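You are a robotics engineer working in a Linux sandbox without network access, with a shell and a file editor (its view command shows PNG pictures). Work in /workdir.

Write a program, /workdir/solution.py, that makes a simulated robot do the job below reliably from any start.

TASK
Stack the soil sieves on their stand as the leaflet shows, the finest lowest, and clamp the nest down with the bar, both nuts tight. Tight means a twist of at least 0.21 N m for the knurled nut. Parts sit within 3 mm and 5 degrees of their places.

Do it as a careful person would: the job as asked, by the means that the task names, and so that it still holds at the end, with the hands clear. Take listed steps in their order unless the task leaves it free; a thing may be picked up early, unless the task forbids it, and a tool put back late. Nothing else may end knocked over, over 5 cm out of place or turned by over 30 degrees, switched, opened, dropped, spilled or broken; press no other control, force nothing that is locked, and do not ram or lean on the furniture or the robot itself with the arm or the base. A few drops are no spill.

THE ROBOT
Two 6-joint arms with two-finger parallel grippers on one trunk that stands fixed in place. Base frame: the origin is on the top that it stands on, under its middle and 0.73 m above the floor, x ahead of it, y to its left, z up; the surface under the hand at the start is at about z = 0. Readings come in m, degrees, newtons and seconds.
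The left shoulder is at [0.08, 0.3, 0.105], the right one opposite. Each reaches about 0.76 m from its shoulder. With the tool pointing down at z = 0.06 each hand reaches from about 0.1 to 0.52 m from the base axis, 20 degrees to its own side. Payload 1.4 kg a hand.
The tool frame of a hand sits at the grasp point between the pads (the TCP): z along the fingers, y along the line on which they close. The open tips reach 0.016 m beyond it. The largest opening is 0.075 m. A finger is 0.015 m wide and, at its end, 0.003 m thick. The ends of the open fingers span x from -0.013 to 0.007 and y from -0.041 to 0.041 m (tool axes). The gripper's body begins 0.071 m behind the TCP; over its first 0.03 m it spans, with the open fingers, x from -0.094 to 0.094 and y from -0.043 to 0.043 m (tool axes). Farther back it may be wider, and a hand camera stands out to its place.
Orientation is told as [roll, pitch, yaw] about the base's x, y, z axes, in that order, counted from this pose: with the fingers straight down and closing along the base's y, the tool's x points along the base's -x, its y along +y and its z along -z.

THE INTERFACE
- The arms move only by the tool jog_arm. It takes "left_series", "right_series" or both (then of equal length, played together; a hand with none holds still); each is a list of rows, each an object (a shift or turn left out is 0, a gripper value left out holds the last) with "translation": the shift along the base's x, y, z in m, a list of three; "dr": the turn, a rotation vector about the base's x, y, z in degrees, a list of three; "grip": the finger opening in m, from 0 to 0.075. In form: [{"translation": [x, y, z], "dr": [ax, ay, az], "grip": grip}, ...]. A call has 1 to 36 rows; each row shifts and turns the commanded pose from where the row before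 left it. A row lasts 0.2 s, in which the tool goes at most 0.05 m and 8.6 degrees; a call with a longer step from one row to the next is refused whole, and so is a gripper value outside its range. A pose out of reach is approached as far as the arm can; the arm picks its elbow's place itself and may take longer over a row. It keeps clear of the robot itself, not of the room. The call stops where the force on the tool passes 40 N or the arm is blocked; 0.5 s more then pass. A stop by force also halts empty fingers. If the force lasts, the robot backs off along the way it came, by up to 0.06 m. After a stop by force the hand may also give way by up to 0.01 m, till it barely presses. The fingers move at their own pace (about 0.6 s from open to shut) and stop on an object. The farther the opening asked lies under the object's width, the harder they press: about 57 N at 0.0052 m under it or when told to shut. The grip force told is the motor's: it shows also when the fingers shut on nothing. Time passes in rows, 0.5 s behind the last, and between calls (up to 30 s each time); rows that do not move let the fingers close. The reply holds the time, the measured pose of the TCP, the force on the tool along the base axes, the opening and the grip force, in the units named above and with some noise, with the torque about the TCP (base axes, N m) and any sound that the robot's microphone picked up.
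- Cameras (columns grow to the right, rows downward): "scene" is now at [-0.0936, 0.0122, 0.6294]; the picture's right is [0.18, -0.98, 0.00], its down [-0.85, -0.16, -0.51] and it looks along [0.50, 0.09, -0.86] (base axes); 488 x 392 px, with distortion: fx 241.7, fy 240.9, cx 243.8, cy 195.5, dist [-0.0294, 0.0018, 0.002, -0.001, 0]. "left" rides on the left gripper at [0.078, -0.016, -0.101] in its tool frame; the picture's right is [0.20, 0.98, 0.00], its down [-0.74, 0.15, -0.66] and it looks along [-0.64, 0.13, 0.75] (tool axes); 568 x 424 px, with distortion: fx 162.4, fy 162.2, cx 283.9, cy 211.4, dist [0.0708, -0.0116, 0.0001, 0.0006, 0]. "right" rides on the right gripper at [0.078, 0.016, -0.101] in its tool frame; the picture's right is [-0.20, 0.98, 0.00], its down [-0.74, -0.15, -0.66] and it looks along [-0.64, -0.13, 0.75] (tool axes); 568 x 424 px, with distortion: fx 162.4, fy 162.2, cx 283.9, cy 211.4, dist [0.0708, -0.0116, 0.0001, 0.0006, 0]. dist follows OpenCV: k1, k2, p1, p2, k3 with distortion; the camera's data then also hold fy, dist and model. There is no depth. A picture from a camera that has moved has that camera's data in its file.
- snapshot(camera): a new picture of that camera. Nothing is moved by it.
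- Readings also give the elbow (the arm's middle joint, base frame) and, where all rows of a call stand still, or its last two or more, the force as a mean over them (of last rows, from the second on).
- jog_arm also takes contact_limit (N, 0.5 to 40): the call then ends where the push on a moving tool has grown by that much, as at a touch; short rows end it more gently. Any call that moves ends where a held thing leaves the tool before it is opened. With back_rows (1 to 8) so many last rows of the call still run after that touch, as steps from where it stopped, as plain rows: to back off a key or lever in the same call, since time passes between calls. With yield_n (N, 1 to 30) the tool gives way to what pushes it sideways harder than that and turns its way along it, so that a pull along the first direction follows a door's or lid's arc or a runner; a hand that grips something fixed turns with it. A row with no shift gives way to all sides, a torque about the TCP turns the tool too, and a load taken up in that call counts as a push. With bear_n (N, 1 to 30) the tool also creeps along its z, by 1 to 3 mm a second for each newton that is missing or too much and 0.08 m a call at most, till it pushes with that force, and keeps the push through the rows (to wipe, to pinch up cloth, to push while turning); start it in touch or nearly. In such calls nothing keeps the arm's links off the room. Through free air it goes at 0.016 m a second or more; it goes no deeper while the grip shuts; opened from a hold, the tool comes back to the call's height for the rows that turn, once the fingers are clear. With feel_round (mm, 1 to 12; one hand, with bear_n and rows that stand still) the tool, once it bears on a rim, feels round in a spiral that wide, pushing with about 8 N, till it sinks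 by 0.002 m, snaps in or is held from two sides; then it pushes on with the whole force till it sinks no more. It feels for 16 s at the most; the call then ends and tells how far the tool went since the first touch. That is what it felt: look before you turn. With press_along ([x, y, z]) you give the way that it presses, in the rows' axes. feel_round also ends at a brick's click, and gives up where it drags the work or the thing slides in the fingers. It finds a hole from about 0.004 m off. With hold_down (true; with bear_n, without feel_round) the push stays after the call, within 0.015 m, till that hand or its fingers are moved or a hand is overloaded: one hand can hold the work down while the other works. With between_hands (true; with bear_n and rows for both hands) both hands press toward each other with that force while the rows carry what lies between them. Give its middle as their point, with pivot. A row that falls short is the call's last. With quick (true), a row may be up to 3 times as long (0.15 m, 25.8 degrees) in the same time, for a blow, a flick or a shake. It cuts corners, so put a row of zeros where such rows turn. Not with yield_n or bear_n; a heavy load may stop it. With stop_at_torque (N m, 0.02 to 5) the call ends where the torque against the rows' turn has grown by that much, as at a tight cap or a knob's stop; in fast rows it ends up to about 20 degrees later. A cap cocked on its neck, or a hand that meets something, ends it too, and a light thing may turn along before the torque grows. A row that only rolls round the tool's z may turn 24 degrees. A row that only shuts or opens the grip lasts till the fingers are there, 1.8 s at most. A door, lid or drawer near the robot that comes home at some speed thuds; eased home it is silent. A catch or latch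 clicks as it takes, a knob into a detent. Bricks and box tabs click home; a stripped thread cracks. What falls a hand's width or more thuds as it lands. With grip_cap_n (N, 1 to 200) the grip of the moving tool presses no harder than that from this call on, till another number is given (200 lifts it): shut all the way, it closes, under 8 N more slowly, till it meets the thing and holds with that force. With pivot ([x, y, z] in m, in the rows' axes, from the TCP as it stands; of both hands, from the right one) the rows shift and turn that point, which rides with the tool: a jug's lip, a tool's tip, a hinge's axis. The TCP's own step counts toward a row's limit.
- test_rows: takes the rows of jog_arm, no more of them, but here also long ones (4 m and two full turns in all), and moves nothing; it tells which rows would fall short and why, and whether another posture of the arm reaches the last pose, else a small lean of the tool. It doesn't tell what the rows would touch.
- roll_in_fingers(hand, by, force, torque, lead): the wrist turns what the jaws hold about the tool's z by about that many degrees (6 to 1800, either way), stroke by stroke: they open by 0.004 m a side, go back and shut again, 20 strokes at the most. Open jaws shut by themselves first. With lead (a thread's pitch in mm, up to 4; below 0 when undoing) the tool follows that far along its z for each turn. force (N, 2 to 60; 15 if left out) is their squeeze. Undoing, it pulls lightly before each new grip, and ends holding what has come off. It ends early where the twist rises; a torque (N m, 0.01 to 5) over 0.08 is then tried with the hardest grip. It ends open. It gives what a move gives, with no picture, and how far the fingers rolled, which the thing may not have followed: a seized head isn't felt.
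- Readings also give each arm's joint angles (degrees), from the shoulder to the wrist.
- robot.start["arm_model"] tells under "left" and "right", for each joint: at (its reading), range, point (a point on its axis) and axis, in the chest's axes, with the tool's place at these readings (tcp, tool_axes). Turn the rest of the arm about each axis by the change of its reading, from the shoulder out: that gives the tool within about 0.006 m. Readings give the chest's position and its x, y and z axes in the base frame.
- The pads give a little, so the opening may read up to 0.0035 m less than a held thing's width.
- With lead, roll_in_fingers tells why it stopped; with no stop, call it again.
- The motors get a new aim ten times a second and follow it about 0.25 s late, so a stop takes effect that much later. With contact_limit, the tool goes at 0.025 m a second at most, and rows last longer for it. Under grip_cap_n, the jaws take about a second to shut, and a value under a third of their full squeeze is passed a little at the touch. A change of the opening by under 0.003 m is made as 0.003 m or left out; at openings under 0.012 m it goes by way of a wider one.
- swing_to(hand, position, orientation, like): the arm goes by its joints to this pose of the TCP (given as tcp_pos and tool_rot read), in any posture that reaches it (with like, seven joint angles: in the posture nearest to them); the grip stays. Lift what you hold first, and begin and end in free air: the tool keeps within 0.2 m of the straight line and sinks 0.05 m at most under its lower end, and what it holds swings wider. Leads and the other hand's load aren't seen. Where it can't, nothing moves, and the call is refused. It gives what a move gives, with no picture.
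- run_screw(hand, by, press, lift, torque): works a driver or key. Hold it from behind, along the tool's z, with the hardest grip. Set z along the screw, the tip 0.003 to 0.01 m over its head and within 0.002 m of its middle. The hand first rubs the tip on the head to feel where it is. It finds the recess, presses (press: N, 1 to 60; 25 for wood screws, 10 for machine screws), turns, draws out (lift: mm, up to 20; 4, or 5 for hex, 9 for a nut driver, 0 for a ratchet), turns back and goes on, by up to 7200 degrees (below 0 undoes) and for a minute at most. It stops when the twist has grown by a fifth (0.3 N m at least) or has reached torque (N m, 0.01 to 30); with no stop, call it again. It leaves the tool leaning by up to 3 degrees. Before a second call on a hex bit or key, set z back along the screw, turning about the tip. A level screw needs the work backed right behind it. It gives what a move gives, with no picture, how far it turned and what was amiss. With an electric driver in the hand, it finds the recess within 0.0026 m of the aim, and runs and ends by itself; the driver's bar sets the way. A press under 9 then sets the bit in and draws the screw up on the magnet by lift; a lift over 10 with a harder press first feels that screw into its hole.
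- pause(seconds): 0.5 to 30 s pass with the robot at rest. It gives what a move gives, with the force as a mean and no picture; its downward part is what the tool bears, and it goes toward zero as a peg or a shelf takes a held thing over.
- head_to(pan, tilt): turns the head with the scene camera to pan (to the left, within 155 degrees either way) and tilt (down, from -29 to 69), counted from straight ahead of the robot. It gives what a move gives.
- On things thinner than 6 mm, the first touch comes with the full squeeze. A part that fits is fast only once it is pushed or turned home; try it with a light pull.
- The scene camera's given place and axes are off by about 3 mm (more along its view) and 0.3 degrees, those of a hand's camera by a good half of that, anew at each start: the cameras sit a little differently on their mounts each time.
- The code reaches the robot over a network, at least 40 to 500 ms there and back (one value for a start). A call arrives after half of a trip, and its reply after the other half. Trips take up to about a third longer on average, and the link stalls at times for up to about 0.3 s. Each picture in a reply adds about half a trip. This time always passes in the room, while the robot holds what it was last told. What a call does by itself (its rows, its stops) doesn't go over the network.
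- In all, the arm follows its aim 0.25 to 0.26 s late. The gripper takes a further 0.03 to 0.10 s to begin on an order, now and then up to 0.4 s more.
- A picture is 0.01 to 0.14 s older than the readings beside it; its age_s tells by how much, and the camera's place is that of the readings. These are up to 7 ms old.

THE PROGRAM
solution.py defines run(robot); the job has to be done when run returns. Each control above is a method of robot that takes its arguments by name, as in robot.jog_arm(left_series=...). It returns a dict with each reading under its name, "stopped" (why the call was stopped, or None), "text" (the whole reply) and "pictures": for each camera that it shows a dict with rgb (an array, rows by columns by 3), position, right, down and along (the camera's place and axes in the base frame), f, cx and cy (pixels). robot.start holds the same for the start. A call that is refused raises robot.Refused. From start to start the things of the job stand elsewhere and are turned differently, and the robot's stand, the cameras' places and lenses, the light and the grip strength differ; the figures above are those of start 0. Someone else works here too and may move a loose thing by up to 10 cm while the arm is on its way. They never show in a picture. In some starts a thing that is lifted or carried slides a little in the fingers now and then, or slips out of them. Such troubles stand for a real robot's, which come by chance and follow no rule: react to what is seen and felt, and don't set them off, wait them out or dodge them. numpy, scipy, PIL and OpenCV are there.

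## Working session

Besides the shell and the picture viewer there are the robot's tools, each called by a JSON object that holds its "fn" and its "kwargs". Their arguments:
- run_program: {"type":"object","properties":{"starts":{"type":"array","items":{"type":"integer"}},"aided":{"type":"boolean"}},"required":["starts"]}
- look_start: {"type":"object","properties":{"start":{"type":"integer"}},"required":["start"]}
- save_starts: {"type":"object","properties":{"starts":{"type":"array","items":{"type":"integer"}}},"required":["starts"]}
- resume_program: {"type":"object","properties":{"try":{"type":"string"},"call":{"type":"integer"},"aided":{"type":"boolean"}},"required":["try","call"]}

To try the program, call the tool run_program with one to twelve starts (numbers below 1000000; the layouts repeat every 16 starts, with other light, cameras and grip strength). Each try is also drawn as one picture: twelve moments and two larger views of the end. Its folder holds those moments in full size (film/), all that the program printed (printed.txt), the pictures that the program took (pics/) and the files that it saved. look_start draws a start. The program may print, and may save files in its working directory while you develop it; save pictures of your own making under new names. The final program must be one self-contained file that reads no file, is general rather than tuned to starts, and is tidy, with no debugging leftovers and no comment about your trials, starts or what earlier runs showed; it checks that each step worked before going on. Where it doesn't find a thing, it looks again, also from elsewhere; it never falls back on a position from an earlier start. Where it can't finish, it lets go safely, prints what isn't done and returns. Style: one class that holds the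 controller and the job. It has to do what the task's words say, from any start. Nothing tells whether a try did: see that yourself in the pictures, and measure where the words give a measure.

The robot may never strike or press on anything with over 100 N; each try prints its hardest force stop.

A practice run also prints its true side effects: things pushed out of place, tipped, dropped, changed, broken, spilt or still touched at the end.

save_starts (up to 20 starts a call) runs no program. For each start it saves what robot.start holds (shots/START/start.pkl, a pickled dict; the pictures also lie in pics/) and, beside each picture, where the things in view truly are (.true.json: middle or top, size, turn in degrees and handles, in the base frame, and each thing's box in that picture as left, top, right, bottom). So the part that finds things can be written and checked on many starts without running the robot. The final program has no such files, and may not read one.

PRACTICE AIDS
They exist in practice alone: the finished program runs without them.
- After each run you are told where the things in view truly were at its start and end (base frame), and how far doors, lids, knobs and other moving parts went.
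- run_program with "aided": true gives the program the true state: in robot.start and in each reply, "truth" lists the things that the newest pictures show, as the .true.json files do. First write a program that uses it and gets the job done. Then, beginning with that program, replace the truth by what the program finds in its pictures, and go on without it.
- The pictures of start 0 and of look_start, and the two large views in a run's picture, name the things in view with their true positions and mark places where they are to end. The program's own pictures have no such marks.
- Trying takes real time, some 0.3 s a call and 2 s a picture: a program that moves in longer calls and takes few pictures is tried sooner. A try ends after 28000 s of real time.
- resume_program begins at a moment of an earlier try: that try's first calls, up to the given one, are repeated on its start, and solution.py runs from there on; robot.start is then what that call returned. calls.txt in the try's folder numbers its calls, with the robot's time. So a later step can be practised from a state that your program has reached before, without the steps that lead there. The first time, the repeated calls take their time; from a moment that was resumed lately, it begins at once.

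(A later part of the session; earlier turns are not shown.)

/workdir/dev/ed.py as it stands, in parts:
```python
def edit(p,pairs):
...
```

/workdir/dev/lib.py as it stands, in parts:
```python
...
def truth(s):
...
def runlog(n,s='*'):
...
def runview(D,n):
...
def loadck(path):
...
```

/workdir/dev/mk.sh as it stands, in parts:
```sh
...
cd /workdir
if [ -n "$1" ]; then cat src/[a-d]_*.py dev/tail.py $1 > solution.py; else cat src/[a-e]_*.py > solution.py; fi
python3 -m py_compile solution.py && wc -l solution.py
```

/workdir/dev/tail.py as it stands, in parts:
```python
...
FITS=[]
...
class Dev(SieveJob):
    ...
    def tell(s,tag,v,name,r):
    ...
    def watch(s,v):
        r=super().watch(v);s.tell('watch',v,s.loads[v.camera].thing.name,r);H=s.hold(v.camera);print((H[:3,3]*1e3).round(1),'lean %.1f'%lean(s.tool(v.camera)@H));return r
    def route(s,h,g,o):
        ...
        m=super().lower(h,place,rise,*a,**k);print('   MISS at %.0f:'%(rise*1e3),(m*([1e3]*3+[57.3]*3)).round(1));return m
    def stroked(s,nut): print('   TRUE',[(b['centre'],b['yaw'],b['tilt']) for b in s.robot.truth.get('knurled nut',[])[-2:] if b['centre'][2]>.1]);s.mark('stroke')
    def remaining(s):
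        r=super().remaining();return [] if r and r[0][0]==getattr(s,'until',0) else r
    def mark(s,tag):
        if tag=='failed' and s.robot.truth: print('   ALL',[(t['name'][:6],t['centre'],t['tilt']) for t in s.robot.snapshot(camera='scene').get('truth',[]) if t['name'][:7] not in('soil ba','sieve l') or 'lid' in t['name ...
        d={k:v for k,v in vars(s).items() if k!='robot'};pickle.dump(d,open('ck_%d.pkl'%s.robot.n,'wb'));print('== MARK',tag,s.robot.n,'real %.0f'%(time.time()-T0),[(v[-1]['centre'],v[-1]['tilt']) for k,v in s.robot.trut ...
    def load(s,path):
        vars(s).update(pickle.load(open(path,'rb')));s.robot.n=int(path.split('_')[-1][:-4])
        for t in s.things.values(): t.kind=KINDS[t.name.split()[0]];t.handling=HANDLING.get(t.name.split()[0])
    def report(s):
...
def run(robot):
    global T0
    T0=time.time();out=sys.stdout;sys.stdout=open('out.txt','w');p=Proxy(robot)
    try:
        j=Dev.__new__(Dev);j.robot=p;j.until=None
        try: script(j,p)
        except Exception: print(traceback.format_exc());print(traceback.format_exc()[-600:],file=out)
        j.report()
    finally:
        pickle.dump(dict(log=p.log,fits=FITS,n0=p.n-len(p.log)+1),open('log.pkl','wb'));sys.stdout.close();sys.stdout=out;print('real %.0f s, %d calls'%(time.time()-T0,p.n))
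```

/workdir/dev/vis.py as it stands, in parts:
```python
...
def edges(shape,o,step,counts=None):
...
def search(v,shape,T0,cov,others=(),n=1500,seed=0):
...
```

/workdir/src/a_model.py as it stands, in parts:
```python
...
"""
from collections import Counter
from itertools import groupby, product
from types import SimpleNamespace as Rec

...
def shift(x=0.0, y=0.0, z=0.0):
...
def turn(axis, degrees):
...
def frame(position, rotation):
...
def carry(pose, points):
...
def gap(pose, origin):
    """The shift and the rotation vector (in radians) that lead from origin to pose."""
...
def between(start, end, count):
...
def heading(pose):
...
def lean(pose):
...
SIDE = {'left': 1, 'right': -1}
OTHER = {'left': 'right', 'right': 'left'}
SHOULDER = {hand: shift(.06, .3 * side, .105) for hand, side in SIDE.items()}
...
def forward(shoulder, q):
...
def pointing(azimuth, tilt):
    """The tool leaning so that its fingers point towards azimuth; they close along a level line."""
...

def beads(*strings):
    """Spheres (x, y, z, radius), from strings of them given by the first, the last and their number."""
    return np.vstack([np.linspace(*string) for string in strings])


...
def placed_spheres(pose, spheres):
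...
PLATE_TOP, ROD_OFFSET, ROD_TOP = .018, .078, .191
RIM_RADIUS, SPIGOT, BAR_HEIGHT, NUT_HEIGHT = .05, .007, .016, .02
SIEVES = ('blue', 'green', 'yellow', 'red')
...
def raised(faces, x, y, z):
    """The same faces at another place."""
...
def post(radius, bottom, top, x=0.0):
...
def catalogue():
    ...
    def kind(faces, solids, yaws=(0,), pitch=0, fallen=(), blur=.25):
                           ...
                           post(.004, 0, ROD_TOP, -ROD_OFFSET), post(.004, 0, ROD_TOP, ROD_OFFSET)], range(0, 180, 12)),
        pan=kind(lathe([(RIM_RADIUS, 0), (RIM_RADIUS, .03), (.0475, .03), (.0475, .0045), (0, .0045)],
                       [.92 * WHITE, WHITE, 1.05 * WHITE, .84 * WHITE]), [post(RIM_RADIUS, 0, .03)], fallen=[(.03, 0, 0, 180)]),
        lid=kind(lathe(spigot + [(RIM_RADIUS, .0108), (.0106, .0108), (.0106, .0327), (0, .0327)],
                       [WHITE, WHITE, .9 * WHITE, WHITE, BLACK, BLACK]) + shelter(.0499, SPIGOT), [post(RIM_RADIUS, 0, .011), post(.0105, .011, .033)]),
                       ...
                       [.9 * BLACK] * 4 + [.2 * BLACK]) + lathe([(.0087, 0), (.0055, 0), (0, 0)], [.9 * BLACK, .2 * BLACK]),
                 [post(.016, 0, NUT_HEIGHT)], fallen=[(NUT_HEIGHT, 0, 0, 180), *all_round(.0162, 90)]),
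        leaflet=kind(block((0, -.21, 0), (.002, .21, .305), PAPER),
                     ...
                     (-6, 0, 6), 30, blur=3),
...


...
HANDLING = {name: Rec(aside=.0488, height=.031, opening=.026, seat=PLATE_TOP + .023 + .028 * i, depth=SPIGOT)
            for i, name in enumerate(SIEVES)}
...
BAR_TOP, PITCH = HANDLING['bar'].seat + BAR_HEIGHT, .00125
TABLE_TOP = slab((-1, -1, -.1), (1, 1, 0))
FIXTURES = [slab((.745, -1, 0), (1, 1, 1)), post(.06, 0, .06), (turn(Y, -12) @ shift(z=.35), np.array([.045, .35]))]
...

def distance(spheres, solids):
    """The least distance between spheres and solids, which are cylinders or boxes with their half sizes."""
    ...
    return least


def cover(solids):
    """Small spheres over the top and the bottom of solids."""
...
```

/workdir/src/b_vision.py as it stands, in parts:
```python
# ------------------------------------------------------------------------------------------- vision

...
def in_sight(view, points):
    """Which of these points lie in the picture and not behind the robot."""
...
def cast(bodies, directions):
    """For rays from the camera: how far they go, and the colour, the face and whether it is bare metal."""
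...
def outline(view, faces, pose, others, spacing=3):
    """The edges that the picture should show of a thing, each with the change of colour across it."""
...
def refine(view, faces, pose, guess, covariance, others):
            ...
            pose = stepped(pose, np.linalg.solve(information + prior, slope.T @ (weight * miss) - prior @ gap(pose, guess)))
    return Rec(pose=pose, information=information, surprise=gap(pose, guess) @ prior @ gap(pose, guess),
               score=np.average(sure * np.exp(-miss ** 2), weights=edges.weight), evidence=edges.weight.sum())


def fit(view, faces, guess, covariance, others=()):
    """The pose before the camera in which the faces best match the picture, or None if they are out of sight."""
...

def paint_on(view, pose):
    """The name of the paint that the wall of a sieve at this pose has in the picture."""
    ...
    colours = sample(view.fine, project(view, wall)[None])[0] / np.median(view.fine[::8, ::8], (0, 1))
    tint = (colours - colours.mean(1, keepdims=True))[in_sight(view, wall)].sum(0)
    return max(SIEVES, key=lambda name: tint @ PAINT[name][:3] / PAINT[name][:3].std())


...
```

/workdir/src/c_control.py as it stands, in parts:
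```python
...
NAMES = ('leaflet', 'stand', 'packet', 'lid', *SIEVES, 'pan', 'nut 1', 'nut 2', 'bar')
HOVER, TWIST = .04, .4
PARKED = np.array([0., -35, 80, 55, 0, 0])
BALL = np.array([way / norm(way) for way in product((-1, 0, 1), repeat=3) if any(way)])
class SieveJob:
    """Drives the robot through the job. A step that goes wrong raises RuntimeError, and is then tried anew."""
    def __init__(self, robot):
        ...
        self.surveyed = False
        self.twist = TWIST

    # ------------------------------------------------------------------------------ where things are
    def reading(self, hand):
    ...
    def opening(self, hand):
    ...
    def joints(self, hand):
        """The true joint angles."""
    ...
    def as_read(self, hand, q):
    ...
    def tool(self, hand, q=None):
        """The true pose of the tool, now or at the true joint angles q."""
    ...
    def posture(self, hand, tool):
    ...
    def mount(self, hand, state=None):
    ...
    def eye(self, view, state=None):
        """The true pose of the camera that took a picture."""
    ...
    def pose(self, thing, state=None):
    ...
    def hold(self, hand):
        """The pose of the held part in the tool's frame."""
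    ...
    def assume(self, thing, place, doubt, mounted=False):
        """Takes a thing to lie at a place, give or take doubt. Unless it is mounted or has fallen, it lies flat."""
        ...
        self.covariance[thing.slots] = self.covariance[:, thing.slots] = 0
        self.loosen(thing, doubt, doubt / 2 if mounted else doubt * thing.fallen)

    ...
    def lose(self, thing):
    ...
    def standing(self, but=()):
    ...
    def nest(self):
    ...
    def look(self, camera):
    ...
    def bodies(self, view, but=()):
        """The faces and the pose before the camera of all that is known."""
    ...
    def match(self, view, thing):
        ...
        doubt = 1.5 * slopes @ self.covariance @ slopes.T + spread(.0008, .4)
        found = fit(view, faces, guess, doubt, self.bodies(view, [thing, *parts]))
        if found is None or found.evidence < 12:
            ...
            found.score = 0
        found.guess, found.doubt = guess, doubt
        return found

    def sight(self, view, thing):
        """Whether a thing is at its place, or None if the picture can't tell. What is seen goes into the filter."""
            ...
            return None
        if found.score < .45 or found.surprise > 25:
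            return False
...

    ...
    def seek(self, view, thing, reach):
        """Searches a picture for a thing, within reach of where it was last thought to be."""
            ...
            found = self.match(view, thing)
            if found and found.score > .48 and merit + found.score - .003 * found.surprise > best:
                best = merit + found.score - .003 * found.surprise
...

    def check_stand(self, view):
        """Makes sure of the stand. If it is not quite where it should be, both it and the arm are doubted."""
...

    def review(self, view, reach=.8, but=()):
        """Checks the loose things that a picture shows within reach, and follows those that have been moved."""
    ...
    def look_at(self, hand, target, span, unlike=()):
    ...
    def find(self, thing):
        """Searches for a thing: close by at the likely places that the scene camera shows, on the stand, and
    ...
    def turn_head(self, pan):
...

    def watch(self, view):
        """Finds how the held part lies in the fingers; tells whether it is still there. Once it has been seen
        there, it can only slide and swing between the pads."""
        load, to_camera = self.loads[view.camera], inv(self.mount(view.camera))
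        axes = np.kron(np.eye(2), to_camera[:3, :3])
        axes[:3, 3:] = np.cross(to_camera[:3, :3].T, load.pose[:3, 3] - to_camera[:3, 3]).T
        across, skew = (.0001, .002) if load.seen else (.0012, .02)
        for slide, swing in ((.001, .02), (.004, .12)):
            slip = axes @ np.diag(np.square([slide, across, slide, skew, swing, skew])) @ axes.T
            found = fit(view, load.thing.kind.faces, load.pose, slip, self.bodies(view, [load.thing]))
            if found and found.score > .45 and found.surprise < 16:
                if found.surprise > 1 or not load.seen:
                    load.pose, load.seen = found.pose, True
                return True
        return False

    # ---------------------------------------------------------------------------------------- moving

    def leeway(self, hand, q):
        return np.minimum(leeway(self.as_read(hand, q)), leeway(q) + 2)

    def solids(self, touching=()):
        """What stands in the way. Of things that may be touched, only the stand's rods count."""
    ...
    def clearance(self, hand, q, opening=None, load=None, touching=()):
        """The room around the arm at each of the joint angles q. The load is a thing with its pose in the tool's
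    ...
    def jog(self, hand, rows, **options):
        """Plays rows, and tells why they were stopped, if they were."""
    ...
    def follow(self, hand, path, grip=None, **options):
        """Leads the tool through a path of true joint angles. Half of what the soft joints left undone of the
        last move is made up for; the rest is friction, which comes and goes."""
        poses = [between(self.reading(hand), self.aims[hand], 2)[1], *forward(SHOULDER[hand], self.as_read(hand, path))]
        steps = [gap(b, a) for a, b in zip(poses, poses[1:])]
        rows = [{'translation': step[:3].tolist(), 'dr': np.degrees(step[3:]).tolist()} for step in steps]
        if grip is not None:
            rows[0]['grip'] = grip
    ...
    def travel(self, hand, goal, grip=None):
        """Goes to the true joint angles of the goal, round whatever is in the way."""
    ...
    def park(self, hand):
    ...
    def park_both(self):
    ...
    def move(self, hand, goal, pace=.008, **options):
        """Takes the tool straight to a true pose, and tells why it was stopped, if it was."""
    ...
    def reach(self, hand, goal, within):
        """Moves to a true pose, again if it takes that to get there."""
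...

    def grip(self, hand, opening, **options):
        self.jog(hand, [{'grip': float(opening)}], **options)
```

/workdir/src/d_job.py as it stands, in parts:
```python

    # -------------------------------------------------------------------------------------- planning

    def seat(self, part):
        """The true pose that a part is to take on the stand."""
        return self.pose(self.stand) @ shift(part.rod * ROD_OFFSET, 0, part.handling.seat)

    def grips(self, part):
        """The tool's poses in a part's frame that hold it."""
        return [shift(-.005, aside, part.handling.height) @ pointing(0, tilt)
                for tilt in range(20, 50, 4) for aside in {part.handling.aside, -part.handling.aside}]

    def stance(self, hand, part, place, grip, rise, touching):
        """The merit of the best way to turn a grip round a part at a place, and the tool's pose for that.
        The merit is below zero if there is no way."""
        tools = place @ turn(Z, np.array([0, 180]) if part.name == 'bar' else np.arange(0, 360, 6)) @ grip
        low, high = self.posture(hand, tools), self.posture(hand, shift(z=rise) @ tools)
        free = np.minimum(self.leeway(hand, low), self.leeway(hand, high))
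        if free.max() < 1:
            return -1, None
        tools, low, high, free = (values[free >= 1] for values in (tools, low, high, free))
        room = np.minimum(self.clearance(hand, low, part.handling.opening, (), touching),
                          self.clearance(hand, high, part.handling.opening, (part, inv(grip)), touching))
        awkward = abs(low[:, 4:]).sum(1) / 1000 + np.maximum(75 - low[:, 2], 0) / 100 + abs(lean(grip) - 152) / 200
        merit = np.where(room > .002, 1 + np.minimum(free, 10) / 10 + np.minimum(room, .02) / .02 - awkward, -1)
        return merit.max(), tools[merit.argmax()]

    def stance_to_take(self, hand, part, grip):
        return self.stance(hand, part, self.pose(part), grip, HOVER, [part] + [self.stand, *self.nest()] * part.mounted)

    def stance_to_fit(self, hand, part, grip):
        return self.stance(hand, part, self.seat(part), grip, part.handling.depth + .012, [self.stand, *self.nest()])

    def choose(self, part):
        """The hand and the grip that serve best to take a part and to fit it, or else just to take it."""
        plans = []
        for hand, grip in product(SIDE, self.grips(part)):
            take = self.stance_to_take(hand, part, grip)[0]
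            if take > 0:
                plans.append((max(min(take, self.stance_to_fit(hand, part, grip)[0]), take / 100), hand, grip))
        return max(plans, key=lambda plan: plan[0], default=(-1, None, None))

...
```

```bash
cd /workdir; cp -r src dev/src_ctx6; cat > /tmp/e1.py <<'EOF'
exec(open('/workdir/dev/ed.py').read())
edit('src/a_model.py',[
("[post(.016, 0, NUT_HEIGHT)], fallen","[post(.016, .0065, NUT_HEIGHT), post(.0087, 0, .0065)], fallen"),
])
edit('src/b_vision.py',[
("""    return Rec(pose=pose, information=information, surprise=gap(pose, guess) @ prior @ gap(pose, guess),
               score=np.average(sure * np.exp(-miss ** 2), weights=edges.weight), evidence=edges.weight.sum())
""","""    tolerance = 1 + .0003 * view.lens[0, 0] / norm(places, axis=1)
    return Rec(pose=pose, information=information, surprise=gap(pose, guess) @ prior @ gap(pose, guess),
               score=np.average(sure * np.exp(-(miss / tolerance) ** 2), weights=edges.weight), evidence=edges.weight.sum())
"""),
("def paint_on(view, pose):","def paint_on(view, pose, others):"),
("""    tint = (colours - colours.mean(1, keepdims=True))[in_sight(view, wall)].sum(0)
""","""    tint = (colours - colours.mean(1, keepdims=True))[in_sight(view, wall) & (cast(others, wall).depth > 1)].sum(0)
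"""),
])
edit('src/c_control.py',[
(("        found = fit(view, faces, guess, doubt, self.bodies","        found.guess, found.doubt"),
"""        others = self.bodies(view, [thing, *parts])
        found = fit(view, faces, guess, doubt, others)
        if found is None or found.evidence < 12:
            return None
        if thing.name in SIEVES and paint_on(view, found.pose, others) != thing.name:
            found.score = 0
"""),
("if found.score < .45 or found.surprise > 25:","if found.score < np.interp(found.evidence, (50, 150), (.47, .35)) or found.surprise > 25:"),
("""            if found and found.score > .48 and merit""","""            if found and found.score > .5 and self.shows_well(view, thing, found) and merit"""),
("    def check_stand(self, view):","""    def shows_well(self, view, thing, found):
        \"\"\"Whether a match rests on a fair share of the thing's edges, and not on a bit that other things leave free.\"\"\"
        whole = outline(view, thing.kind.faces, found.pose, ())
        return whole is not None and found.evidence > .45 * whole.weight.sum()

    def check_stand(self, view):"""),
(("    def watch(self, view):","    # -----------------------"),
'''    def watch(self, view):
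        """Finds how the held part lies in the fingers, and tells whether it is there, or None if the picture
        can't tell. Once it has been seen there, it can only slide and swing between the pads."""
        load, to_camera = self.loads[view.camera], inv(self.mount(view.camera))
        axes = np.kron(np.eye(2), to_camera[:3, :3])
        axes[:3, 3:] = np.cross(to_camera[:3, :3].T, load.pose[:3, 3] - to_camera[:3, 3]).T
        across, skew = (.0001, .002) if load.seen else (.0012, .02)
        fits = []
        for slide, swing in ((.001, .02), (.004, .12), (.012, .3)):
            slip = axes @ np.diag(np.square([slide, across, slide, skew, swing, skew])) @ axes.T
            if found := fit(view, load.thing.kind.faces, load.pose, slip, self.bodies(view, [load.thing])):
                fits.append(found)
                if found.score > .55 and found.surprise < 6:
                    break
        if not fits:
            return None
        found = max(fits, key=lambda found: found.score - .01 * found.surprise)
        if found.score > .47 and (found.surprise > 1 or found is not fits[0] or not load.seen):
            load.pose, load.seen = found.pose, True
        return bool(found.score > .47)

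'''),
(("        poses = [between(self.reading(hand)","        if grip is not None:"),
"""        if np.isnan(path).any():
            raise RuntimeError(f'the way is out of the {hand} arm\\'s reach')
        poses, rows = [between(self.reading(hand), self.aims[hand], 2)[1], *forward(SHOULDER[hand], self.as_read(hand, path))], []
        for step in map(gap, poses[1:], poses):
            count = int(max(norm(step[:3]) / .048, np.degrees(norm(step[3:])) / 8.4)) + 1
            rows += [{'translation': (step[:3] / count).tolist(), 'dr': np.degrees(step[3:] / count).tolist()}] * count
"""),
(("    def grip(self, hand, opening",None),
'''    def rise(self, hand, height, **options):
        """Lifts the tool out of touch. Where the arm can't go so high, the tool leans more or rises less."""
        for share, tilt in product((1, .75, .5, .25), (0, 5, 10)):
            goal = shift(z=share * height) @ self.tool(hand) @ turn(Y, -tilt)
            if self.leeway(hand, self.posture(hand, goal)) > 0:
                return self.move(hand, goal, **options)
        return None

    def close(self, hand):
        self.jog(hand, [{'grip': 0}], grip_cap_n=200)

    def open(self, hand, opening, gently=True):
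        """Opens the fingers. Easing the squeeze first keeps them from flicking the part."""
        if gently:
            self.jog(hand, [{'grip': 0}, {}, {}, {}], grip_cap_n=4)
        self.jog(hand, [{'grip': float(opening)}], grip_cap_n=200)
'''),
])
EOF
python3 /tmp/e1.py; grep -n "grip_cap" -r runs/029_start38/out.txt runs/028_start38/out.txt | cut -c1-200 | head; grep -n "grip_cap" -A2 runs/029_start38/out.txt | cut -c1-200 | head -20
```

```text
grep: runs/029_start38/out.txt: No such file or directory
grep: runs/028_start38/out.txt: No such file or directory
grep: runs/029_start38/out.txt: No such file or directory
```

```bash
cd /workdir; ls runs/029_start38; cat runs/029_start38/printed.txt | cut -c1-200 | head -20; tail -4 runs/029_start38/calls.txt | cut -c1-220; cat solution.py
```

```text
calls.txt
film
film.png
pics
printed.txt
solution.py
before [0.3519, 0.0243, 0.1686] 0.0029 54.2 [2.8, 3.4, 2.5] [('sie', [0.39, -0.018]), ('sie', [0.389, -0.017]), ('blu', [0.39, -0.017]), ('gre', [0.39, -0.018]), ('yel', [0.391, -0.017]), ('red', [0.3
open [0.3529, 0.0238, 0.1691] 0.0259 0.0 [2.7, 3.6, 1.0] [('sie', [0.39, -0.018]), ('sie', [0.388, -0.017]), ('blu', [0.388, -0.017]), ('gre', [0.388, -0.017]), ('yel', [0.387, -0.016]), ('red', [0.38
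162 315.5 s jog_arm
163 315.7 s snapshot
164 318.5 s pause
165 319.7 s jog_arm
def run(robot):
    def show(tag,o):
        print(tag,o['right_tcp_pos'],o['right_gripper_width'],o['right_finger_force'],o['right_force'],[(t['name'][:3],t['centre'][:2]) for t in o.get('truth',[]) if 'sieve' in t['name'] and 'leaf' not in t['name'] and 'lid' not in t['name']])
    show('before',robot.pause(seconds=2))
    show('open',robot.jog_arm(right_series=[{'grip':0.026}]))
```

```bash
cd /workdir; tail -4 runs/028_start38/solution.py; cut -c1-90 runs/028_start38/printed.txt | head -5; tail -4 runs/028_start38/calls.txt
```

```text
        print(tag,o['right_tcp_pos'],o['right_gripper_width'],o['right_finger_force'],o['right_force'],[(t['name'][:3],t['centre'][:2]) for t in o.get('truth',[]) if 'sieve' in t['name'] and 'leaf' not in t['name'] and 'lid' not in t['name']])
    show('before',robot.pause(seconds=2))
    show('cap',robot.jog_arm(right_series=[{'grip':0.0},{},{},{}],grip_cap_n=4))
    show('open',robot.jog_arm(right_series=[{'grip':0.026}]))
before [0.3518, 0.0241, 0.1687] 0.0029 54.3 [2.8, 2.8, 2.2] [('sie', [0.39, -0.018]), ('si
cap [0.3517, 0.024, 0.1687] 0.0038 7.5 [2.3, 2.0, 1.1] [('sie', [0.39, -0.018]), ('sie', [
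open [0.3518, 0.0238, 0.1687] 0.0257 0.1 [3.0, 2.7, 1.7] [('sie', [0.39, -0.018]), ('sie',
163 315.7 s snapshot
164 318.5 s pause
165 320.1 s jog_arm
166 321.2 s jog_arm
```

```bash
cd /workdir; cat > /tmp/e2.py <<'EOF'
exec(open('/workdir/dev/ed.py').read())
edit('src/c_control.py',[
(("    def open(self, hand, opening",None),
'''    def open(self, hand, opening):
        """Opens the fingers. Easing the squeeze first keeps them from flicking the part."""
        self.jog(hand, [{'grip': 0}, {}, {}, {}], grip_cap_n=4)
        self.jog(hand, [{'grip': float(opening)}])
'''),
])
open('/workdir/src/d_job.py','w').write('''
    # -------------------------------------------------------------------------------------- planning

    def seat(self, part):
        """The true pose that a part is to take on the stand."""
        return self.pose(self.stand) @ shift(part.rod * ROD_OFFSET, 0, part.handling.seat)

    def grips(self, part):
        """The tool's poses in a part's frame that hold it from above."""
        return [shift(-.005, aside, part.handling.height) @ pointing(0, tilt)
                for tilt in range(20, 50, 4) for aside in {part.handling.aside, -part.handling.aside}]

    def stance(self, hand, part, place, grip, rise, touching):
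        """The merit of the best way to turn a grip round a part at a place, and the tool's pose for that.
        The merit is below zero if there is no way."""
        turns = np.array([0, 180]) if part.name == 'bar' or 60 < lean(place) < 120 else np.arange(0, 360, 6)
        tools = place @ turn(Z, turns) @ grip
        low, high = self.posture(hand, tools), self.posture(hand, shift(z=rise) @ tools)
        free = np.minimum(self.leeway(hand, low), self.leeway(hand, high))
        if free.max() < 1:
            return -1, None
        tools, low, high, free = (values[free >= 1] for values in (tools, low, high, free))
        room = np.minimum(self.clearance(hand, low, part.handling.opening, (), touching),
                          self.clearance(hand, high, part.handling.opening, (part, inv(grip)), touching))
        awkward = abs(low[:, 4:]).sum(1) / 1000 + np.maximum(75 - low[:, 2], 0) / 100 + abs(lean(grip) - 152) / 200
        merit = np.where(room > .002, 2 + np.minimum(free, 10) / 10 + np.minimum(room, .02) / .02 - awkward, -1)
        return merit.max(), tools[merit.argmax()]

    def stance_to_take(self, hand, part, grip):
        return self.stance(hand, part, self.pose(part), grip, HOVER, [part] + [self.stand, *self.nest()] * part.mounted)

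    def stance_to_fit(self, hand, part, grip):
        if lean(grip) < 125:
            return -1, None
        return self.stance(hand, part, self.seat(part), grip, part.handling.depth + .012, [self.stand, *self.nest()])

    def choose(self, part):
        """The hand and the grip that serve best to take a part and to fit it, or else just to take it."""
        plans, toppled = [], part in self.nuts and lean(self.pose(part)) > 60
        for hand, grip in product(SIDE, ALL_ROUND_A_NUT if toppled else self.grips(part)):
            take = self.stance_to_take(hand, part, grip)[0]
            if take > 0 and toppled:
                plans.append((take / 3 - abs(righting(grip, True)[1]) / 10, hand, grip))
            elif take > 0:
                plans.append((max(min(take, self.stance_to_fit(hand, part, grip)[0]), take / 100), hand, grip))
        return max(plans, key=lambda plan: plan[0], default=(-1, None, None))

    def choose_rod(self, nut):
        """Gives a nut the free rod that leaves the best plans for both nuts."""
        other, = (each for each in self.nuts if each is not nut)
        if other.mounted:
            nut.rod = -other.rod
            return
        merits = {}
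        for rod in (-1, 1):
            nut.rod, other.rod = rod, -rod
            merits[rod] = sum(self.choose(each)[0] for each in self.nuts if each.known)
        nut.rod = max(merits, key=merits.get)

    def arc(self, hand, place, grip):
        """The longest clockwise sweep that a grip can make round a nut at a place, as a list of turns."""
        turns = np.arange(0, -720, -7.5)
        low, high = (self.posture(hand, place @ shift(z=rise) @ turn(Z, turns) @ grip) for rise in (-.007, .016))
        good = np.minimum(self.leeway(hand, low), self.leeway(hand, high)) > 2
        if good.any():
            good[good] = self.clearance(hand, low[good], HANDLING['nut'].opening, (), [self.stand, *self.nest()]) > .006
        return max(np.split(turns, np.flatnonzero(~good)), key=len)[1:22]

    # --------------------------------------------------------------------------------------- the job

    def survey(self):
        """Finds the things, and learns each arm's errors from a few looks at the stand."""
        self.park_both()
        for pan in (0, 30, -30):
            if unknown := [thing for thing in self.things.values() if not thing.known]:
                self.turn_head(pan)
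                view = self.look('scene')
                for thing in unknown:
                    self.seek(view, thing, 2)
        if not self.stand.known:
            self.find(self.stand)
        for hand in SIDE:
            visited, sightings = [], 0
            for span in (.36, .3, .26, .24, .24, .3, .26, .24):
                view = sightings < 5 and self.look_at(hand, self.pose(self.stand)[:3, 3] + (0, 0, .05), span, visited)
                if view:
                    visited.append(view.q)
                    if self.sight(view, self.stand):
                        sightings += 1
                        self.review(view, .4, [self.stand])
            self.park(hand)
        for part in self.stack + self.nuts:
            if not part.known:
                self.find(part)
        self.surveyed = True

    def approach(self, hand, part, tool):
        """Brings the open fingers down round a part, and sees on the way that it is still there."""
        grasp = inv(self.pose(part)) @ tool
        self.travel(hand, self.posture(hand, shift(z=HOVER) @ tool), part.handling.opening)
        for rise in (HOVER, .027, 0):
            goal = shift(z=rise) @ self.pose(part) @ grasp
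            if rise:
                self.reach(hand, goal, .002)
            elif self.move(hand, goal, .003, contact_limit=20) and gap(self.tool(hand), goal)[2] > .004:
                raise RuntimeError(f'the fingers met something over the {part.name}')
            view = self.look(hand)
            if part.mounted:
                self.check_stand(view)
            if not self.sight(view, part):
                part.fallen |= part.mounted
                if part.mounted or not self.seek(view, part, .14):
                    self.lose(part)
                raise RuntimeError(f'the {part.name} was not where it had been')
            if rise == HOVER:
                self.review(view, .25, [part])
        self.reach(hand, self.pose(part) @ grasp, .0015)

    def take(self, hand, part, grip):
        """Picks a part up and makes sure that it hangs in the fingers."""
        self.approach(hand, part, self.stance_to_take(hand, part, grip)[1])
        self.loads[hand] = Rec(thing=part, pose=inv(self.tool(hand) @ self.mount(hand)) @ self.pose(part), seen=False)
        self.close(hand)
        self.lose(part)
        self.rise(hand, HOVER)
        self.check_load(self.look(hand))

    def check_load(self, view):
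        """Makes sure that the held part has not left the fingers, and tells whether the picture shows it."""
        seen = self.opening(view.camera) > SHUT and self.watch(view)
        if seen is not None and not seen:
            raise RuntimeError(f'the {self.loads[view.camera].thing.name} is not seen in the fingers')
        return seen

    def let_go(self, hand, opening, height):
        """Opens the fingers, rises, and looks at what they have left."""
        self.open(hand, opening)
        self.loads[hand] = None
        self.rise(hand, height)
        return self.look(hand)

    def release(self, hand):
        """Lets go of the held part on its seat, and makes sure that it sits there."""
        part = self.loads[hand].thing
        there = inv(self.pose(self.stand)) @ self.tool(hand) @ self.hold(hand)
        self.assume(part, (*there[:2, 3], part.handling.seat, 0, 0, 0), .002, True)
        view = self.let_go(hand, part.handling.opening, .027)
        self.sight(view, self.stand)
        if not self.sight(view, part):
            self.lose(part)
            part.fallen = True
            raise RuntimeError(f'the {part.name} did not stay where it was put')
        if not self.accept(part):
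            raise RuntimeError(f'the {part.name} does not sit right')

    def accept(self, part):
        """Counts a mounted part as seated if it has been seen to sit flat in its place."""
        x, y, z = self.state[part.slots[:3]]
        off = inv(self.seat(part)) @ self.pose(part)
        part.seated = norm(off[:2, 3]) < .0028 and abs(off[2, 3]) < .002 and lean(off) < (8 if part.rod else 2.5)
        if part.seated:
            part.fallen = False
            self.assume(part, (x, y, z if part.rod else part.handling.seat, 0, 0, 0), .0003, True)
            self.covariance[part.slots[2], part.slots[2]] += .001 ** 2 * bool(part.rod)
        return part.seated

    def observe(self, hand):
        """Looks at the held part and at the stand with what is on it; tells whether the part shows."""
        view = self.look(hand)
        seen = self.check_load(view)
        self.check_stand(view)
        return seen

    def lower(self, hand, place, rise, pace=.002, **options):
        """Brings the held part to some height over a place on the stand, and measures its gap to that place."""
        part = self.loads[hand].thing
        self.move(hand, shift(z=rise) @ self.seat(part) @ place @ inv(self.hold(hand)), pace, **options)
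        self.observe(hand)
        return gap(self.tool(hand) @ self.hold(hand), self.seat(part) @ place)

    def hover(self, hand, part, place):
        """Brings the held part over its seat, and tells whether it shows there."""
        above = shift(z=part.handling.depth + .012) @ self.seat(part) @ place
        self.travel(hand, self.posture(hand, above @ inv(self.hold(hand))))
        return self.observe(hand)

    def enter(self, hand, part, place):
        """Lines the held part up on the way down and dips it into its seat; again if it does not go in."""
        depth = part.handling.depth
        for _ in range(4):
            for above in (.008, .004, .003, .002):
                miss = self.lower(hand, place, depth + above)
                if above < .005 and norm(miss[:2]) + ROD_OFFSET * abs(miss[5]) * (part.name == 'bar') < .0013:
                    break
            if norm(miss[:2]) < .0025 and self.lower(hand, place, depth - .004, .001)[2] < depth - .002:
                return
        raise RuntimeError(f'the {part.name} does not go into its seat')

    def sink(self, hand, part, place):
        """Lowers the held part right down, in the middle of its play. Where it catches, small circles ease it."""
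        for tolerance in (.0009, .001, .0012, .0015, .002):
            miss = self.lower(hand, place, .001, contact_limit=12)
            if miss[2] > .003:
                angles = np.arange(25) * np.pi / 4
                coil = shift(.0025 * np.cos(angles), .0025 * np.sin(angles), np.linspace(.004, -.004, 25))
                self.follow(hand, self.posture(hand, coil @ self.tool(hand)))
            elif norm(miss[:2]) < tolerance:
                return
        raise RuntimeError(f'the {part.name} does not go right down')

    def fit_part(self, hand, part, tool):
        """Sets the held pan, sieve, lid or bar into its seat."""
        yaw = heading(inv(self.seat(part)) @ tool @ self.hold(hand))
        place = turn(Z, 180 * round(yaw / 180) if part.name == 'bar' else yaw)
        self.hover(hand, part, place)
        self.enter(hand, part, place)
        self.sink(hand, part, place)
        self.release(hand)

    def fit_nut(self, hand, nut, tool):
        """Sets the held nut on its rod, from a side on which it shows against what is behind, and starts its thread."""
        turns = self.arc(hand, self.seat(nut), inv(self.hold(hand)))
        if not len(turns):
            turns = [heading(inv(self.seat(nut)) @ tool @ self.hold(hand))]
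        while not self.hover(hand, nut, turn(Z, turns[0])) and len(turns) > 6:
            turns = turns[4:]
        self.enter(hand, nut, turn(Z, turns[0]))
        self.follow(hand, self.posture(hand, self.seat(nut) @ turn(Z, turns) @ inv(self.hold(hand))), stop_at_torque=TWIST)
        self.sight(self.look(hand), self.stand)
        self.release(hand)

    def free_spot(self, hand, part, grip):
        """The tool's pose that puts a part on a free spot, if possible one from where it can go straight to its seat."""
        plans = [(self.stance_to_fit(*plan)[0], *plan) for plan in product(SIDE, [part], self.grips(part))]
        plans = [plan[1:] for plan in sorted(plans, key=lambda plan: -plan[0])[:4]]
        others, body = self.solids([part]), cover(part.kind.solids)
        best, tool = 0, None
        for x, y, yaw in self.random.uniform((.12, -.4, 0), (.5, .4, 180), (400, 3)):
            place = shift(x, y) @ turn(Z, yaw)
            if distance(placed_spheres(place, body), others) > .02:
                merit, pose = self.stance(hand, part, place, grip, HOVER, [part])
                if merit > best:
                    onward = max(self.stance(taker, part, place, regrip, HOVER, [part])[0] for taker, _, regrip in plans)
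                    merit = max(min(merit, onward), merit / 100)
                best, tool = max((best, tool), (merit, pose), key=lambda pair: pair[0])
        if tool is None:
            raise RuntimeError(f'there is no room to lay the {part.name} down')
        return tool

    def lay_down(self, hand):
        """Puts the held part on the table, as nearly upright as the grip allows."""
        part, grip = self.loads[hand].thing, inv(self.hold(hand))
        body = cover(part.kind.solids)
        rest = turn(Z, heading(grip) + 180) @ turn(Y, -sum(righting(grip, part in self.nuts))) @ turn(Z, -heading(grip) - 180)
        rest = shift(z=-carry(rest, body[:, :3])[:, 2].min()) @ rest
        place = self.free_spot(hand, part, rest @ grip) @ self.hold(hand)
        self.travel(hand, self.posture(hand, shift(z=HOVER) @ place @ grip))
        view = self.look(hand)
        self.check_load(view)
        self.review(view, .3)
        if distance(placed_spheres(place, body), self.solids([part])) < .01:
            raise RuntimeError(f'the spot for the {part.name} is taken')
        self.move(hand, place @ inv(self.hold(hand)), .003, contact_limit=20)
        self.state[part.slots[:2]], part.fallen = place[:2, 3], bool(lean(rest) > 1)
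        self.seek(self.let_go(hand, part.handling.opening, HOVER), part, .06)

    def install(self, part):
        """Takes a part to its seat, by way of the table if no one grip will do."""
        for _ in range(5):
            hand = next((hand for hand, load in self.loads.items() if load), None)
            if hand is None:
                self.park_both()
                self.turn_head(0)
                self.review(self.look('scene'))
                if not part.known:
                    self.find(part)
                    self.park_both()
                if part.mounted and self.accept(part):
                    return
                if part in self.nuts and not part.mounted:
                    self.choose_rod(part)
                _, hand, grip = self.choose(part)
                if hand is None:
                    self.pull_nearer(part)
                    continue
                self.take(hand, part, grip)
            merit, tool = self.stance_to_fit(hand, part, inv(self.hold(hand)))
            if merit > 0:
                return (self.fit_nut if part in self.nuts else self.fit_part)(hand, part, tool)
            self.lay_down(hand)
        raise RuntimeError(f'no grip takes the {part.name} to its seat')

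    def skew_grip(self, bar):
        """The hand and the tool's pose that pinch the far bar least askew."""
        for skew in (15, 25, 35, 45):
            grips = [shift(along) @ turn(Z, side * skew) @ grip
                     for along, side, grip in product((-.04, 0, .04), (-1, 1), self.grips(bar))]
            plans = [(*self.stance_to_take(hand, bar, grip), hand) for hand, grip in product(SIDE, grips)]
            merit, tool, hand = max(plans, key=lambda plan: plan[0])
            if merit > 0:
                return hand, tool
        return None

    def pull_nearer(self, part):
        """Slides the bar over the table to where it can be gripped squarely."""
        plan = part.name == 'bar' and self.skew_grip(part)
        if not plan:
            self.lose(part)
            raise RuntimeError(f'the {part.name} is out of reach')
        hand, tool = plan
        self.approach(hand, part, tool)
        grip, start = inv(self.pose(part)) @ self.tool(hand), self.pose(part)
        others, body = self.solids([part]), cover(part.kind.solids)
        best, goal = 0, None
        for x, y, yaw in self.random.uniform((-.1, -.1, -50), (.1, .1, 50), (300, 3)):
            way = between(start, shift(x, y) @ start @ turn(Z, yaw), 8)
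            room = distance(placed_spheres(way, body), others)
            if room.min() > min(room[0] - .002, .025) and self.leeway(hand, self.posture(hand, way @ grip)).min() > 0:
                merit = max(self.stance(hand, part, way[-1], regrip, HOVER, [part])[0] for regrip in self.grips(part)[2::2])
                best, goal = max((best, goal), (merit, way[-1]), key=lambda pair: pair[0])
        if goal is None:
            raise RuntimeError('there is no room to pull the bar nearer')
        self.close(hand)
        self.move(hand, shift(z=.002) @ goal @ grip, .006)
        self.assume(part, (*goal[:2, 3], 0, heading(goal), 0, 0), .01)
        if not self.seek(self.let_go(hand, .075, HOVER), part, .06):
            self.lose(part)

    def screw(self, nut, floor):
        """Turns a nut clockwise, stroke by stroke, until its foot is down at floor or it is tight."""
        plans = [(hand, grip, self.arc(hand, self.seat(nut), grip)) for hand in SIDE for grip in self.grips(nut)]
        hand, grip, turns = max(plans, key=lambda plan: len(plan[2]) - abs(lean(plan[1]) - 152) / 8)
        if len(turns) < 4:
            raise RuntimeError(f'there is no room to turn the {nut.name}')
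        self.park(OTHER[hand])
        self.approach(hand, nut, self.pose(nut) @ turn(Z, turns[len(turns) // 2]) @ grip)
        height = nut.slots[2]

        def turned():
            return turns[0] + (heading(inv(self.pose(nut)) @ self.tool(hand) @ inv(grip)) - turns[0] + 270) % 360 - 270

        def sweep(end, pace, sink=0.0, **options):
            yaw, drop = np.linspace((turned(), 0), (end, sink), int(abs(end - turned()) / pace) + 2)[1:].T
            return self.follow(hand, self.posture(hand, self.pose(nut) @ shift(z=-drop) @ turn(Z, yaw) @ grip), **options)

        total, stops = 0, 0
        while stops < 2 and (left := (self.state[height] - floor) / PITCH * 360) > 30:
            sweep(turns[0], 8)
            view = self.look(hand)
            self.check_stand(view)
            if self.sight(view, nut) is False:
                nut.fallen = True
                self.lose(nut)
                raise RuntimeError(f'the {nut.name} is not seen on its rod')
            self.close(hand)
            if self.opening(hand) < .025 or total > 3600:
                raise RuntimeError(f'the {nut.name} does not run down')
            pace = 4 if self.state[height] < BAR_TOP + .001 else 8
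            why = sweep(max(turns[-1], turns[0] - left), pace, .001, stop_at_torque=TWIST)
            stroke = max(turns[0] - turned(), 10)
            self.state[height] -= PITCH * stroke / 360
            self.covariance[height, height] += .0002 ** 2
            self.open(hand, nut.handling.opening)
            total += stroke
            stops = (stops if stroke < 25 else 0) + 1 if why and 'torque' in why else 0
        self.rise(hand, .027)
        if self.state[height] > BAR_TOP + .002:
            raise RuntimeError(f'the {nut.name} sticks on its rod')
        if total > 45:
            for each in self.nuts:
                each.tight = False
        nut.down, nut.tight = True, stops == 2

    def recover(self):
        """After a mishap, finds out what the hands still hold and raises them into free air."""
        for hand in SIDE:
            load = self.loads[hand]
            if load and self.opening(hand) < SHUT:
                load.thing.fallen, self.loads[hand] = True, None
            if not self.loads[hand] and self.now[f'{hand}_finger_force'] > 5:
                self.open(hand, min(self.opening(hand) + .022, .075))
            if self.clearance(hand, self.joints(hand)) < .01:
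                stuck = self.rise(hand, .035, contact_limit=15)
                if stuck and self.loads[hand] and self.loads[hand].thing in self.nuts:
                    self.release(hand)
            if self.loads[hand]:
                self.watch(self.look(hand))
        self.review(self.look('scene'))

    def withdraw(self, hand):
        """Puts down what a hand still holds, if need be right where it is, and takes the hand out of the way."""
        with suppress(*self.mishaps):
            if self.loads[hand]:
                self.lay_down(hand)
        with suppress(*self.mishaps):
            if load := self.loads[hand]:
                drop = (self.tool(hand) @ self.hold(hand))[2, 3]
                self.jog(hand, [{'translation': [0, 0, -drop / 30]}] * 30, contact_limit=12)
                self.let_go(hand, load.thing.handling.opening, HOVER)
        with suppress(*self.mishaps):
            self.park(hand)

    def remaining(self):
        """The steps still to be done, in their order: what each is called, its method and its arguments."""
        steps = [('find the parts', self.survey)] * (not self.surveyed)
        steps += [(f'fit the {part.name}', self.install, part) for part in self.stack if not part.seated]
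        for nut, floor in zip(self.nuts, (BAR_TOP + .0006, 0)):
            steps += [(f'put on {nut.name}', self.install, nut)] * (not nut.seated)
            steps += [(f'run down {nut.name}', self.screw, nut, floor)] * (not nut.down)
        return steps + [(f'tighten {nut.name}', self.screw, nut, 0) for nut in self.nuts if not nut.tight]

    def work(self):
        """Does step after step, and tries again what goes wrong."""
        tries, mishap = Counter(), False
        while (steps := self.remaining()) and tries[steps[0][0]] < 10:
            title, method, *arguments = steps[0]
            tries[title] += 1
            try:
                if mishap:
                    mishap = False
                    self.recover()
                method(*arguments)
            except self.mishaps as error:
                print(f'Could not {title} yet: {error}.')
                mishap = True
        for hand in sorted(SIDE, key=lambda hand: not self.loads[hand]):
            self.withdraw(hand)
        print('Not done: ' + ', '.join(step[0] for step in steps) if steps else 'The nest is stacked and clamped.')
''')
open('/workdir/src/e_run.py','w').write('''

def run(robot):
    SieveJob(robot).work()
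''')
edit('src/c_control.py',[
("        self.twist = TWIST\n","        self.mishaps = RuntimeError, ValueError, robot.Refused\n"),
("HOVER, TWIST = .04, .4\n","HOVER, TWIST, SHUT = .04, .4, .0012\n"),
])
edit('src/a_model.py',[
("from collections import Counter\n","from collections import Counter\nfrom contextlib import suppress\n"),
("TABLE_TOP = slab","ALL_ROUND_A_NUT = shift(z=.013) @ pointing(0, np.arange(-180, 180, 4)) @ shift(.0015, 0, -.007)\nTABLE_TOP = slab"),
("def distance(spheres, solids):",'''def righting(grip, may_lie):
    """How to pitch a held part about the line on which the fingers close to put it down: the turn that brings it
    to its rest, and the lean that it is left with, because the hand can tilt only so far over the table."""
    tilt = np.degrees(np.arctan2(-grip[2, 0], -grip[2, 2]))
    for rest in (0, -90 * np.sign(tilt)):
        left = np.clip(tilt + rest, -26, 46) - tilt - rest
        if abs(left) < 25 or not may_lie:
            break
    return rest, left


def distance(spheres, solids):'''),
])
EOF
python3 /tmp/e2.py; dev/mk.sh
```

```text
1503 solution.py
```

```bash
cd /workdir; cat > /tmp/e3.py <<'EOF'
exec(open('/workdir/dev/ed.py').read())
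edit('src/a_model.py',[
("ALL_ROUND_A_NUT = shift(z=.013) @ pointing(0, np.arange(-180, 180, 4)) @ shift(.0015, 0, -.007)\n",
 "ALL_ROUND_A_NUT = [shift(z=.013 if abs(tilt) < 125 else .006) @ pointing(0, tilt) @ shift(.0015, 0, -.007)\n                   for tilt in range(-180, 180, 4)]\n"),
("def beads(*strings):",'''def tilt_of(tool):
    return np.degrees(np.arctan2(-tool[2, 0], -tool[2, 2]))


def beads(*strings):'''),
("    tilt = np.degrees(np.arctan2(-grip[2, 0], -grip[2, 2]))\n","    tilt = tilt_of(grip)\n"),
])
edit('src/c_control.py',[
("doubt / 2 if mounted else doubt * thing.fallen)","doubt / 2 if mounted else .12 * thing.kind.size * thing.fallen)"),
])
edit('src/d_job.py',[
("        if lean(grip) < 125:","        if not 10 < tilt_of(grip) < 55:"),
("take / 3 - abs(righting(grip, True)[1]) / 10","take / 3 - norm(righting(grip, True), 1) / 10"),
("""        if seen is not None and not seen:""","""        if seen is False:"""),
("seen = self.opening(view.camera) > SHUT and self.watch(view)","seen = self.watch(view) if self.opening(view.camera) > SHUT else False"),
("@ self.pose(part), seen=False)","@ self.pose(part),\n                               seen=False, mishaps=0)"),
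(("        rest = turn(Z, heading(grip) + 180)","        rest = shift(z="),
 "        rest = frame((0, 0, 0), Rotation.from_rotvec(-sum(righting(grip, part in self.nuts)) * grip[:3, 1], degrees=True))\n"),
("""        self.check_load(view)
        self.review(view, .3)""","""        self.watch(view)
        self.review(view, .3)"""),
("""        self.seek(self.let_go(hand, part.handling.opening, HOVER), part, .06)
""","""        if not self.seek(self.let_go(hand, part.handling.opening, HOVER), part, .06):
            part.fallen = True
"""),
("""            if merit > 0:
                return (self.fit_nut""","""            if merit > 0 and self.loads[hand].mishaps < 3:
                return (self.fit_nut"""),
("""            if self.loads[hand]:
                self.watch(self.look(hand))
""","""            if self.loads[hand]:
                self.loads[hand].mishaps += 1
                self.watch(self.look(hand))
"""),
])
edit('dev/tail.py',[
(("    def stroked(s,nut)","    def mark(s,tag)"),
'''    def accept(s,part):
        off=inv(s.seat(part))@s.pose(part);print('   SEAT',part.name,(off[:3,3]*1e3).round(1),lean(off).round(1));return super().accept(part)
    def open(s,h,o):
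        if not s.loads[h]: print('   STROKE',[s.state[n.slots[2]].round(4) for n in s.nuts if n.mounted],[(b['centre'],b['yaw']) for b in s.robot.truth.get('knurled nut',[])[-2:] if b['centre'][2]>.1])
        super().open(h,o)
    def recover(s): s.mark('failed');s.robot.failed=True;super().recover()
    def remaining(s):
        r=super().remaining();t=r[0][0] if r else 'end'
        if t!=getattr(s.robot,'__dict__').get('title'): s.mark('next '+t);s.robot.title=t
        if r and r[0][0]==getattr(s,'until',0): raise KeyboardInterrupt
        return r
'''),
("        d={k:v for k,v in vars(s).items() if k!='robot'}","        d={k:v for k,v in vars(s).items() if k not in('robot','mishaps')}"),
("s.robot.n=int(path.split('_')[-1][:-4])\n","s.robot.n=int(path.split('_')[-1][:-4]);s.mishaps=RuntimeError,ValueError,s.robot.Refused\n        for l in s.loads.values():\n            if l: l.mishaps=0\n"),
("        except Exception: print(traceback","        except KeyboardInterrupt: pass\n        except Exception: print(traceback"),
("r=super().watch(v);s.tell('watch',v,s.loads[v.camera].thing.name,r)","k=len(FITS);r=super().watch(v);FITS[k:]=sorted(FITS[k:],key=lambda F:F['f']['score']-.01*F['f']['surprise'] if F['f'] else -9);s.tell('watch',v,s.loads[v.camera].thing.name,r)"),
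])
EOF
python3 /tmp/e3.py; dev/mk.sh dev/s1.py; cat dev/t.py | head -30; cat dev/rewatch.py | head -20
```

```text
1585 solution.py
exec(open('/workdir/dev/lib.py').read())
from multiprocessing import Pool
def case(a):
    run,s=a
    if run: D=runlog(run,s);n=[i for i,l in enumerate(D.log) if l[0]=='snapshot'][0];o=D.log[n][2];st=D.log[0][2];now=o['last']
    else: o=st=now=start(s)
    class R:
        start=st
        def snapshot(s,camera): return o
    j=SieveJob(R());j.now=now;v=j.look('scene');T=truth(s);out=[]
    for t in j.things.values():
        ok=j.seek(v,t,2);f=ok and j.match(v,t)
        e=min([norm(W[:2,3]-j.state[t.slots[:2]]) for nm,W in T if nm==t.name.split()[0]]+[9])
        out.append('%s %s'%(t.name[:3],'%.2f'%f.score+(' WRONG %s'%j.state[t.slots[:2]].round(2) if e>.015 else '') if f else '-'))
    return '%s %s'%(a,' '.join(out))
for l in Pool(2).map(case,[(26,14),(26,3),(26,7),(26,9),(12,6)]+[(0,5)],1): print(l)
# re-run watch on the pictures of a run with the current model
exec(open('/workdir/dev/lib.py').read())
D=runlog(int(sys.argv[1]));j=loadck(sys.argv[2]);ims=[]
cur=None;_fit=fit
def fit(*a):
    global f
    f=_fit(*a);return f
for F in D.fits:
    if not F.get('name','').startswith('watch'): continue
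    name=F['name'].split(' ',1)[1];v=runview(D,F['n']);t=j.things[name];M=j.mount(v.camera)
    if cur!=name: cur=name;j.loads={h:None for h in SIDE};j.loads[v.camera]=Rec(thing=t,pose=F['guess'],seen=False);t.known=False
    v.q=backward(SHOULDER[v.camera],v.pose@inv(j.mounts[v.camera]));j.now=v.o['last']
    r=j.watch(v)
    H=M@f.pose;print(F['n'],name,r,'sc %.2f su %.1f'%(f.score,f.surprise),(H[:3,3]*1e3).round(1),H[:3,2].round(3))
    if str(F['n']) in sys.argv[3:]: e=outline(v,t.kind.faces,f.pose,[]);ims.append(crop(v.rgb,e.pixels,700,False));ims.append(crop(v.rgb,e.pixels,700))
if ims: sheet(ims,2)
```

```bash
cd /workdir; cat > dev/thr.py <<'EOF'
exec(open('/workdir/dev/lib.py').read())
from multiprocessing import Pool
import re
def case(s):
    D=runlog(27,s);out=[];rng=np.random.default_rng(s)
    cks=sorted(int(re.search(r'ck_(\d+)',p)[1]) for p in glob.glob('/workdir/runs/027_start%d/ck_*.pkl'%s))
    Fs=[F for F in D.fits if F.get('name','').startswith('sight') and F['n']>cks[0] and F['f']]
    for i in rng.permutation(len(Fs))[:60]:
        F=Fs[i];c=max(k for k in cks if k<F['n']);j=loadck('/workdir/runs/027_start%d/ck_%d.pkl'%(s,c));t=j.things[F['name'][6:]]
        if not t.known or t.mounted or F['f']['score']<.35: continue
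        v=runview(D,F['n']);parts=[p for p in j.nest() if p.seated and t is j.stand]
        faces=t.kind.faces+[f for p in parts for f in raised(p.kind.faces,*j.state[p.slots[:3]])]
        E=inv(F['eye']);oth=[(o.kind.faces,E@j.pose(o)) for o in j.standing([t,*parts])]
        r=[]
        for d in (0,.012,.03,.07):
            a=rng.uniform(0,6.28);g=E@shift(d*np.cos(a),d*np.sin(a))@F['eye']@F['guess'];f=fit(v,faces,g,F['cov'],oth)
            r.append((f.score,f.evidence,f.surprise) if f and f.evidence>12 else (np.nan,)*3)
        out.append(((t.name.split()[0] if t.name not in SIEVES else 'sieve')+('/S' if v.camera=='scene' else ''),F['f']['score'],r))
    return out
R=sum(Pool(2).map(case,[32,35,37,38,39,40,42,46],1),[])
for k in sorted({r[0] for r in R}):
    A=np.array([r[2] for r in R if r[0]==k]);ok=(A[...,0]>np.interp(A[...,1],(50,150),(.47,.35)))&(A[...,2]<25)
    print('%-10s n%3d old %.2f true %s ev %d'%(k,len(A),min(r[1] for r in R if r[0]==k),np.nanpercentile(A[:,0,0],[0,10,50]).round(2),np.nanmedian(A[:,0,1])),'wrong max',np.nanmax(A[:,1:,0],0).round(2),'accepted',ok.sum(0))
EOF
OMP_NUM_THREADS=1 python3 dev/thr.py 2>&1 | grep -v Warn | tail -20; OMP_NUM_THREADS=1 python3 dev/t.py
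```

```text
    return list(map(*args))
  File "/workdir/dev/thr.py", line 11, in case
    v=runview(D,F['n']);parts=[p for p in j.nest() if p.seated and t is j.stand]
  File "<string>", line 45, in runview
IndexError: list index out of range
"""

The above exception was the direct cause of the following exception:

Traceback (most recent call last):
  File "/workdir/dev/thr.py", line 20, in <module>
    R=sum(Pool(2).map(case,[32,35,37,38,39,40,42,46],1),[])
          ~~~~~~~~~~~^^^^^^^^^^^^^^^^^^^^^^^^^^^^^^^^^^
IndexError: list index out of rangemultiprocessing.pool.RemoteTraceback: 
"""
Traceback (most recent call last):
  File "/workdir/dev/t.py", line 10, in case
    j=SieveJob(R());j.now=now;v=j.look('scene');T=truth(s);out=[]
  File "/workdir/solution.py", line 631, in __init__
    self.mishaps = RuntimeError, ValueError, robot.Refused
                                             ^^^^^^^^^^^^^
AttributeError: 'R' object has no attribute 'Refused'
"""

The above exception was the direct cause of the following exception:

Traceback (most recent call last):
  File "/workdir/dev/t.py", line 16, in <module>
    for l in Pool(2).map(case,[(26,14),(26,3),(26,7),(26,9),(12,6)]+[(0,5)],1): print(l)
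             ~~~~~~~~~~~^^^^^^^^^^^^^^^^^^^^^^^^^^^^^^^^^^^^^^^^^^^^^^^^^^^^^^
AttributeError: 'R' object has no attribute 'Refused'
```

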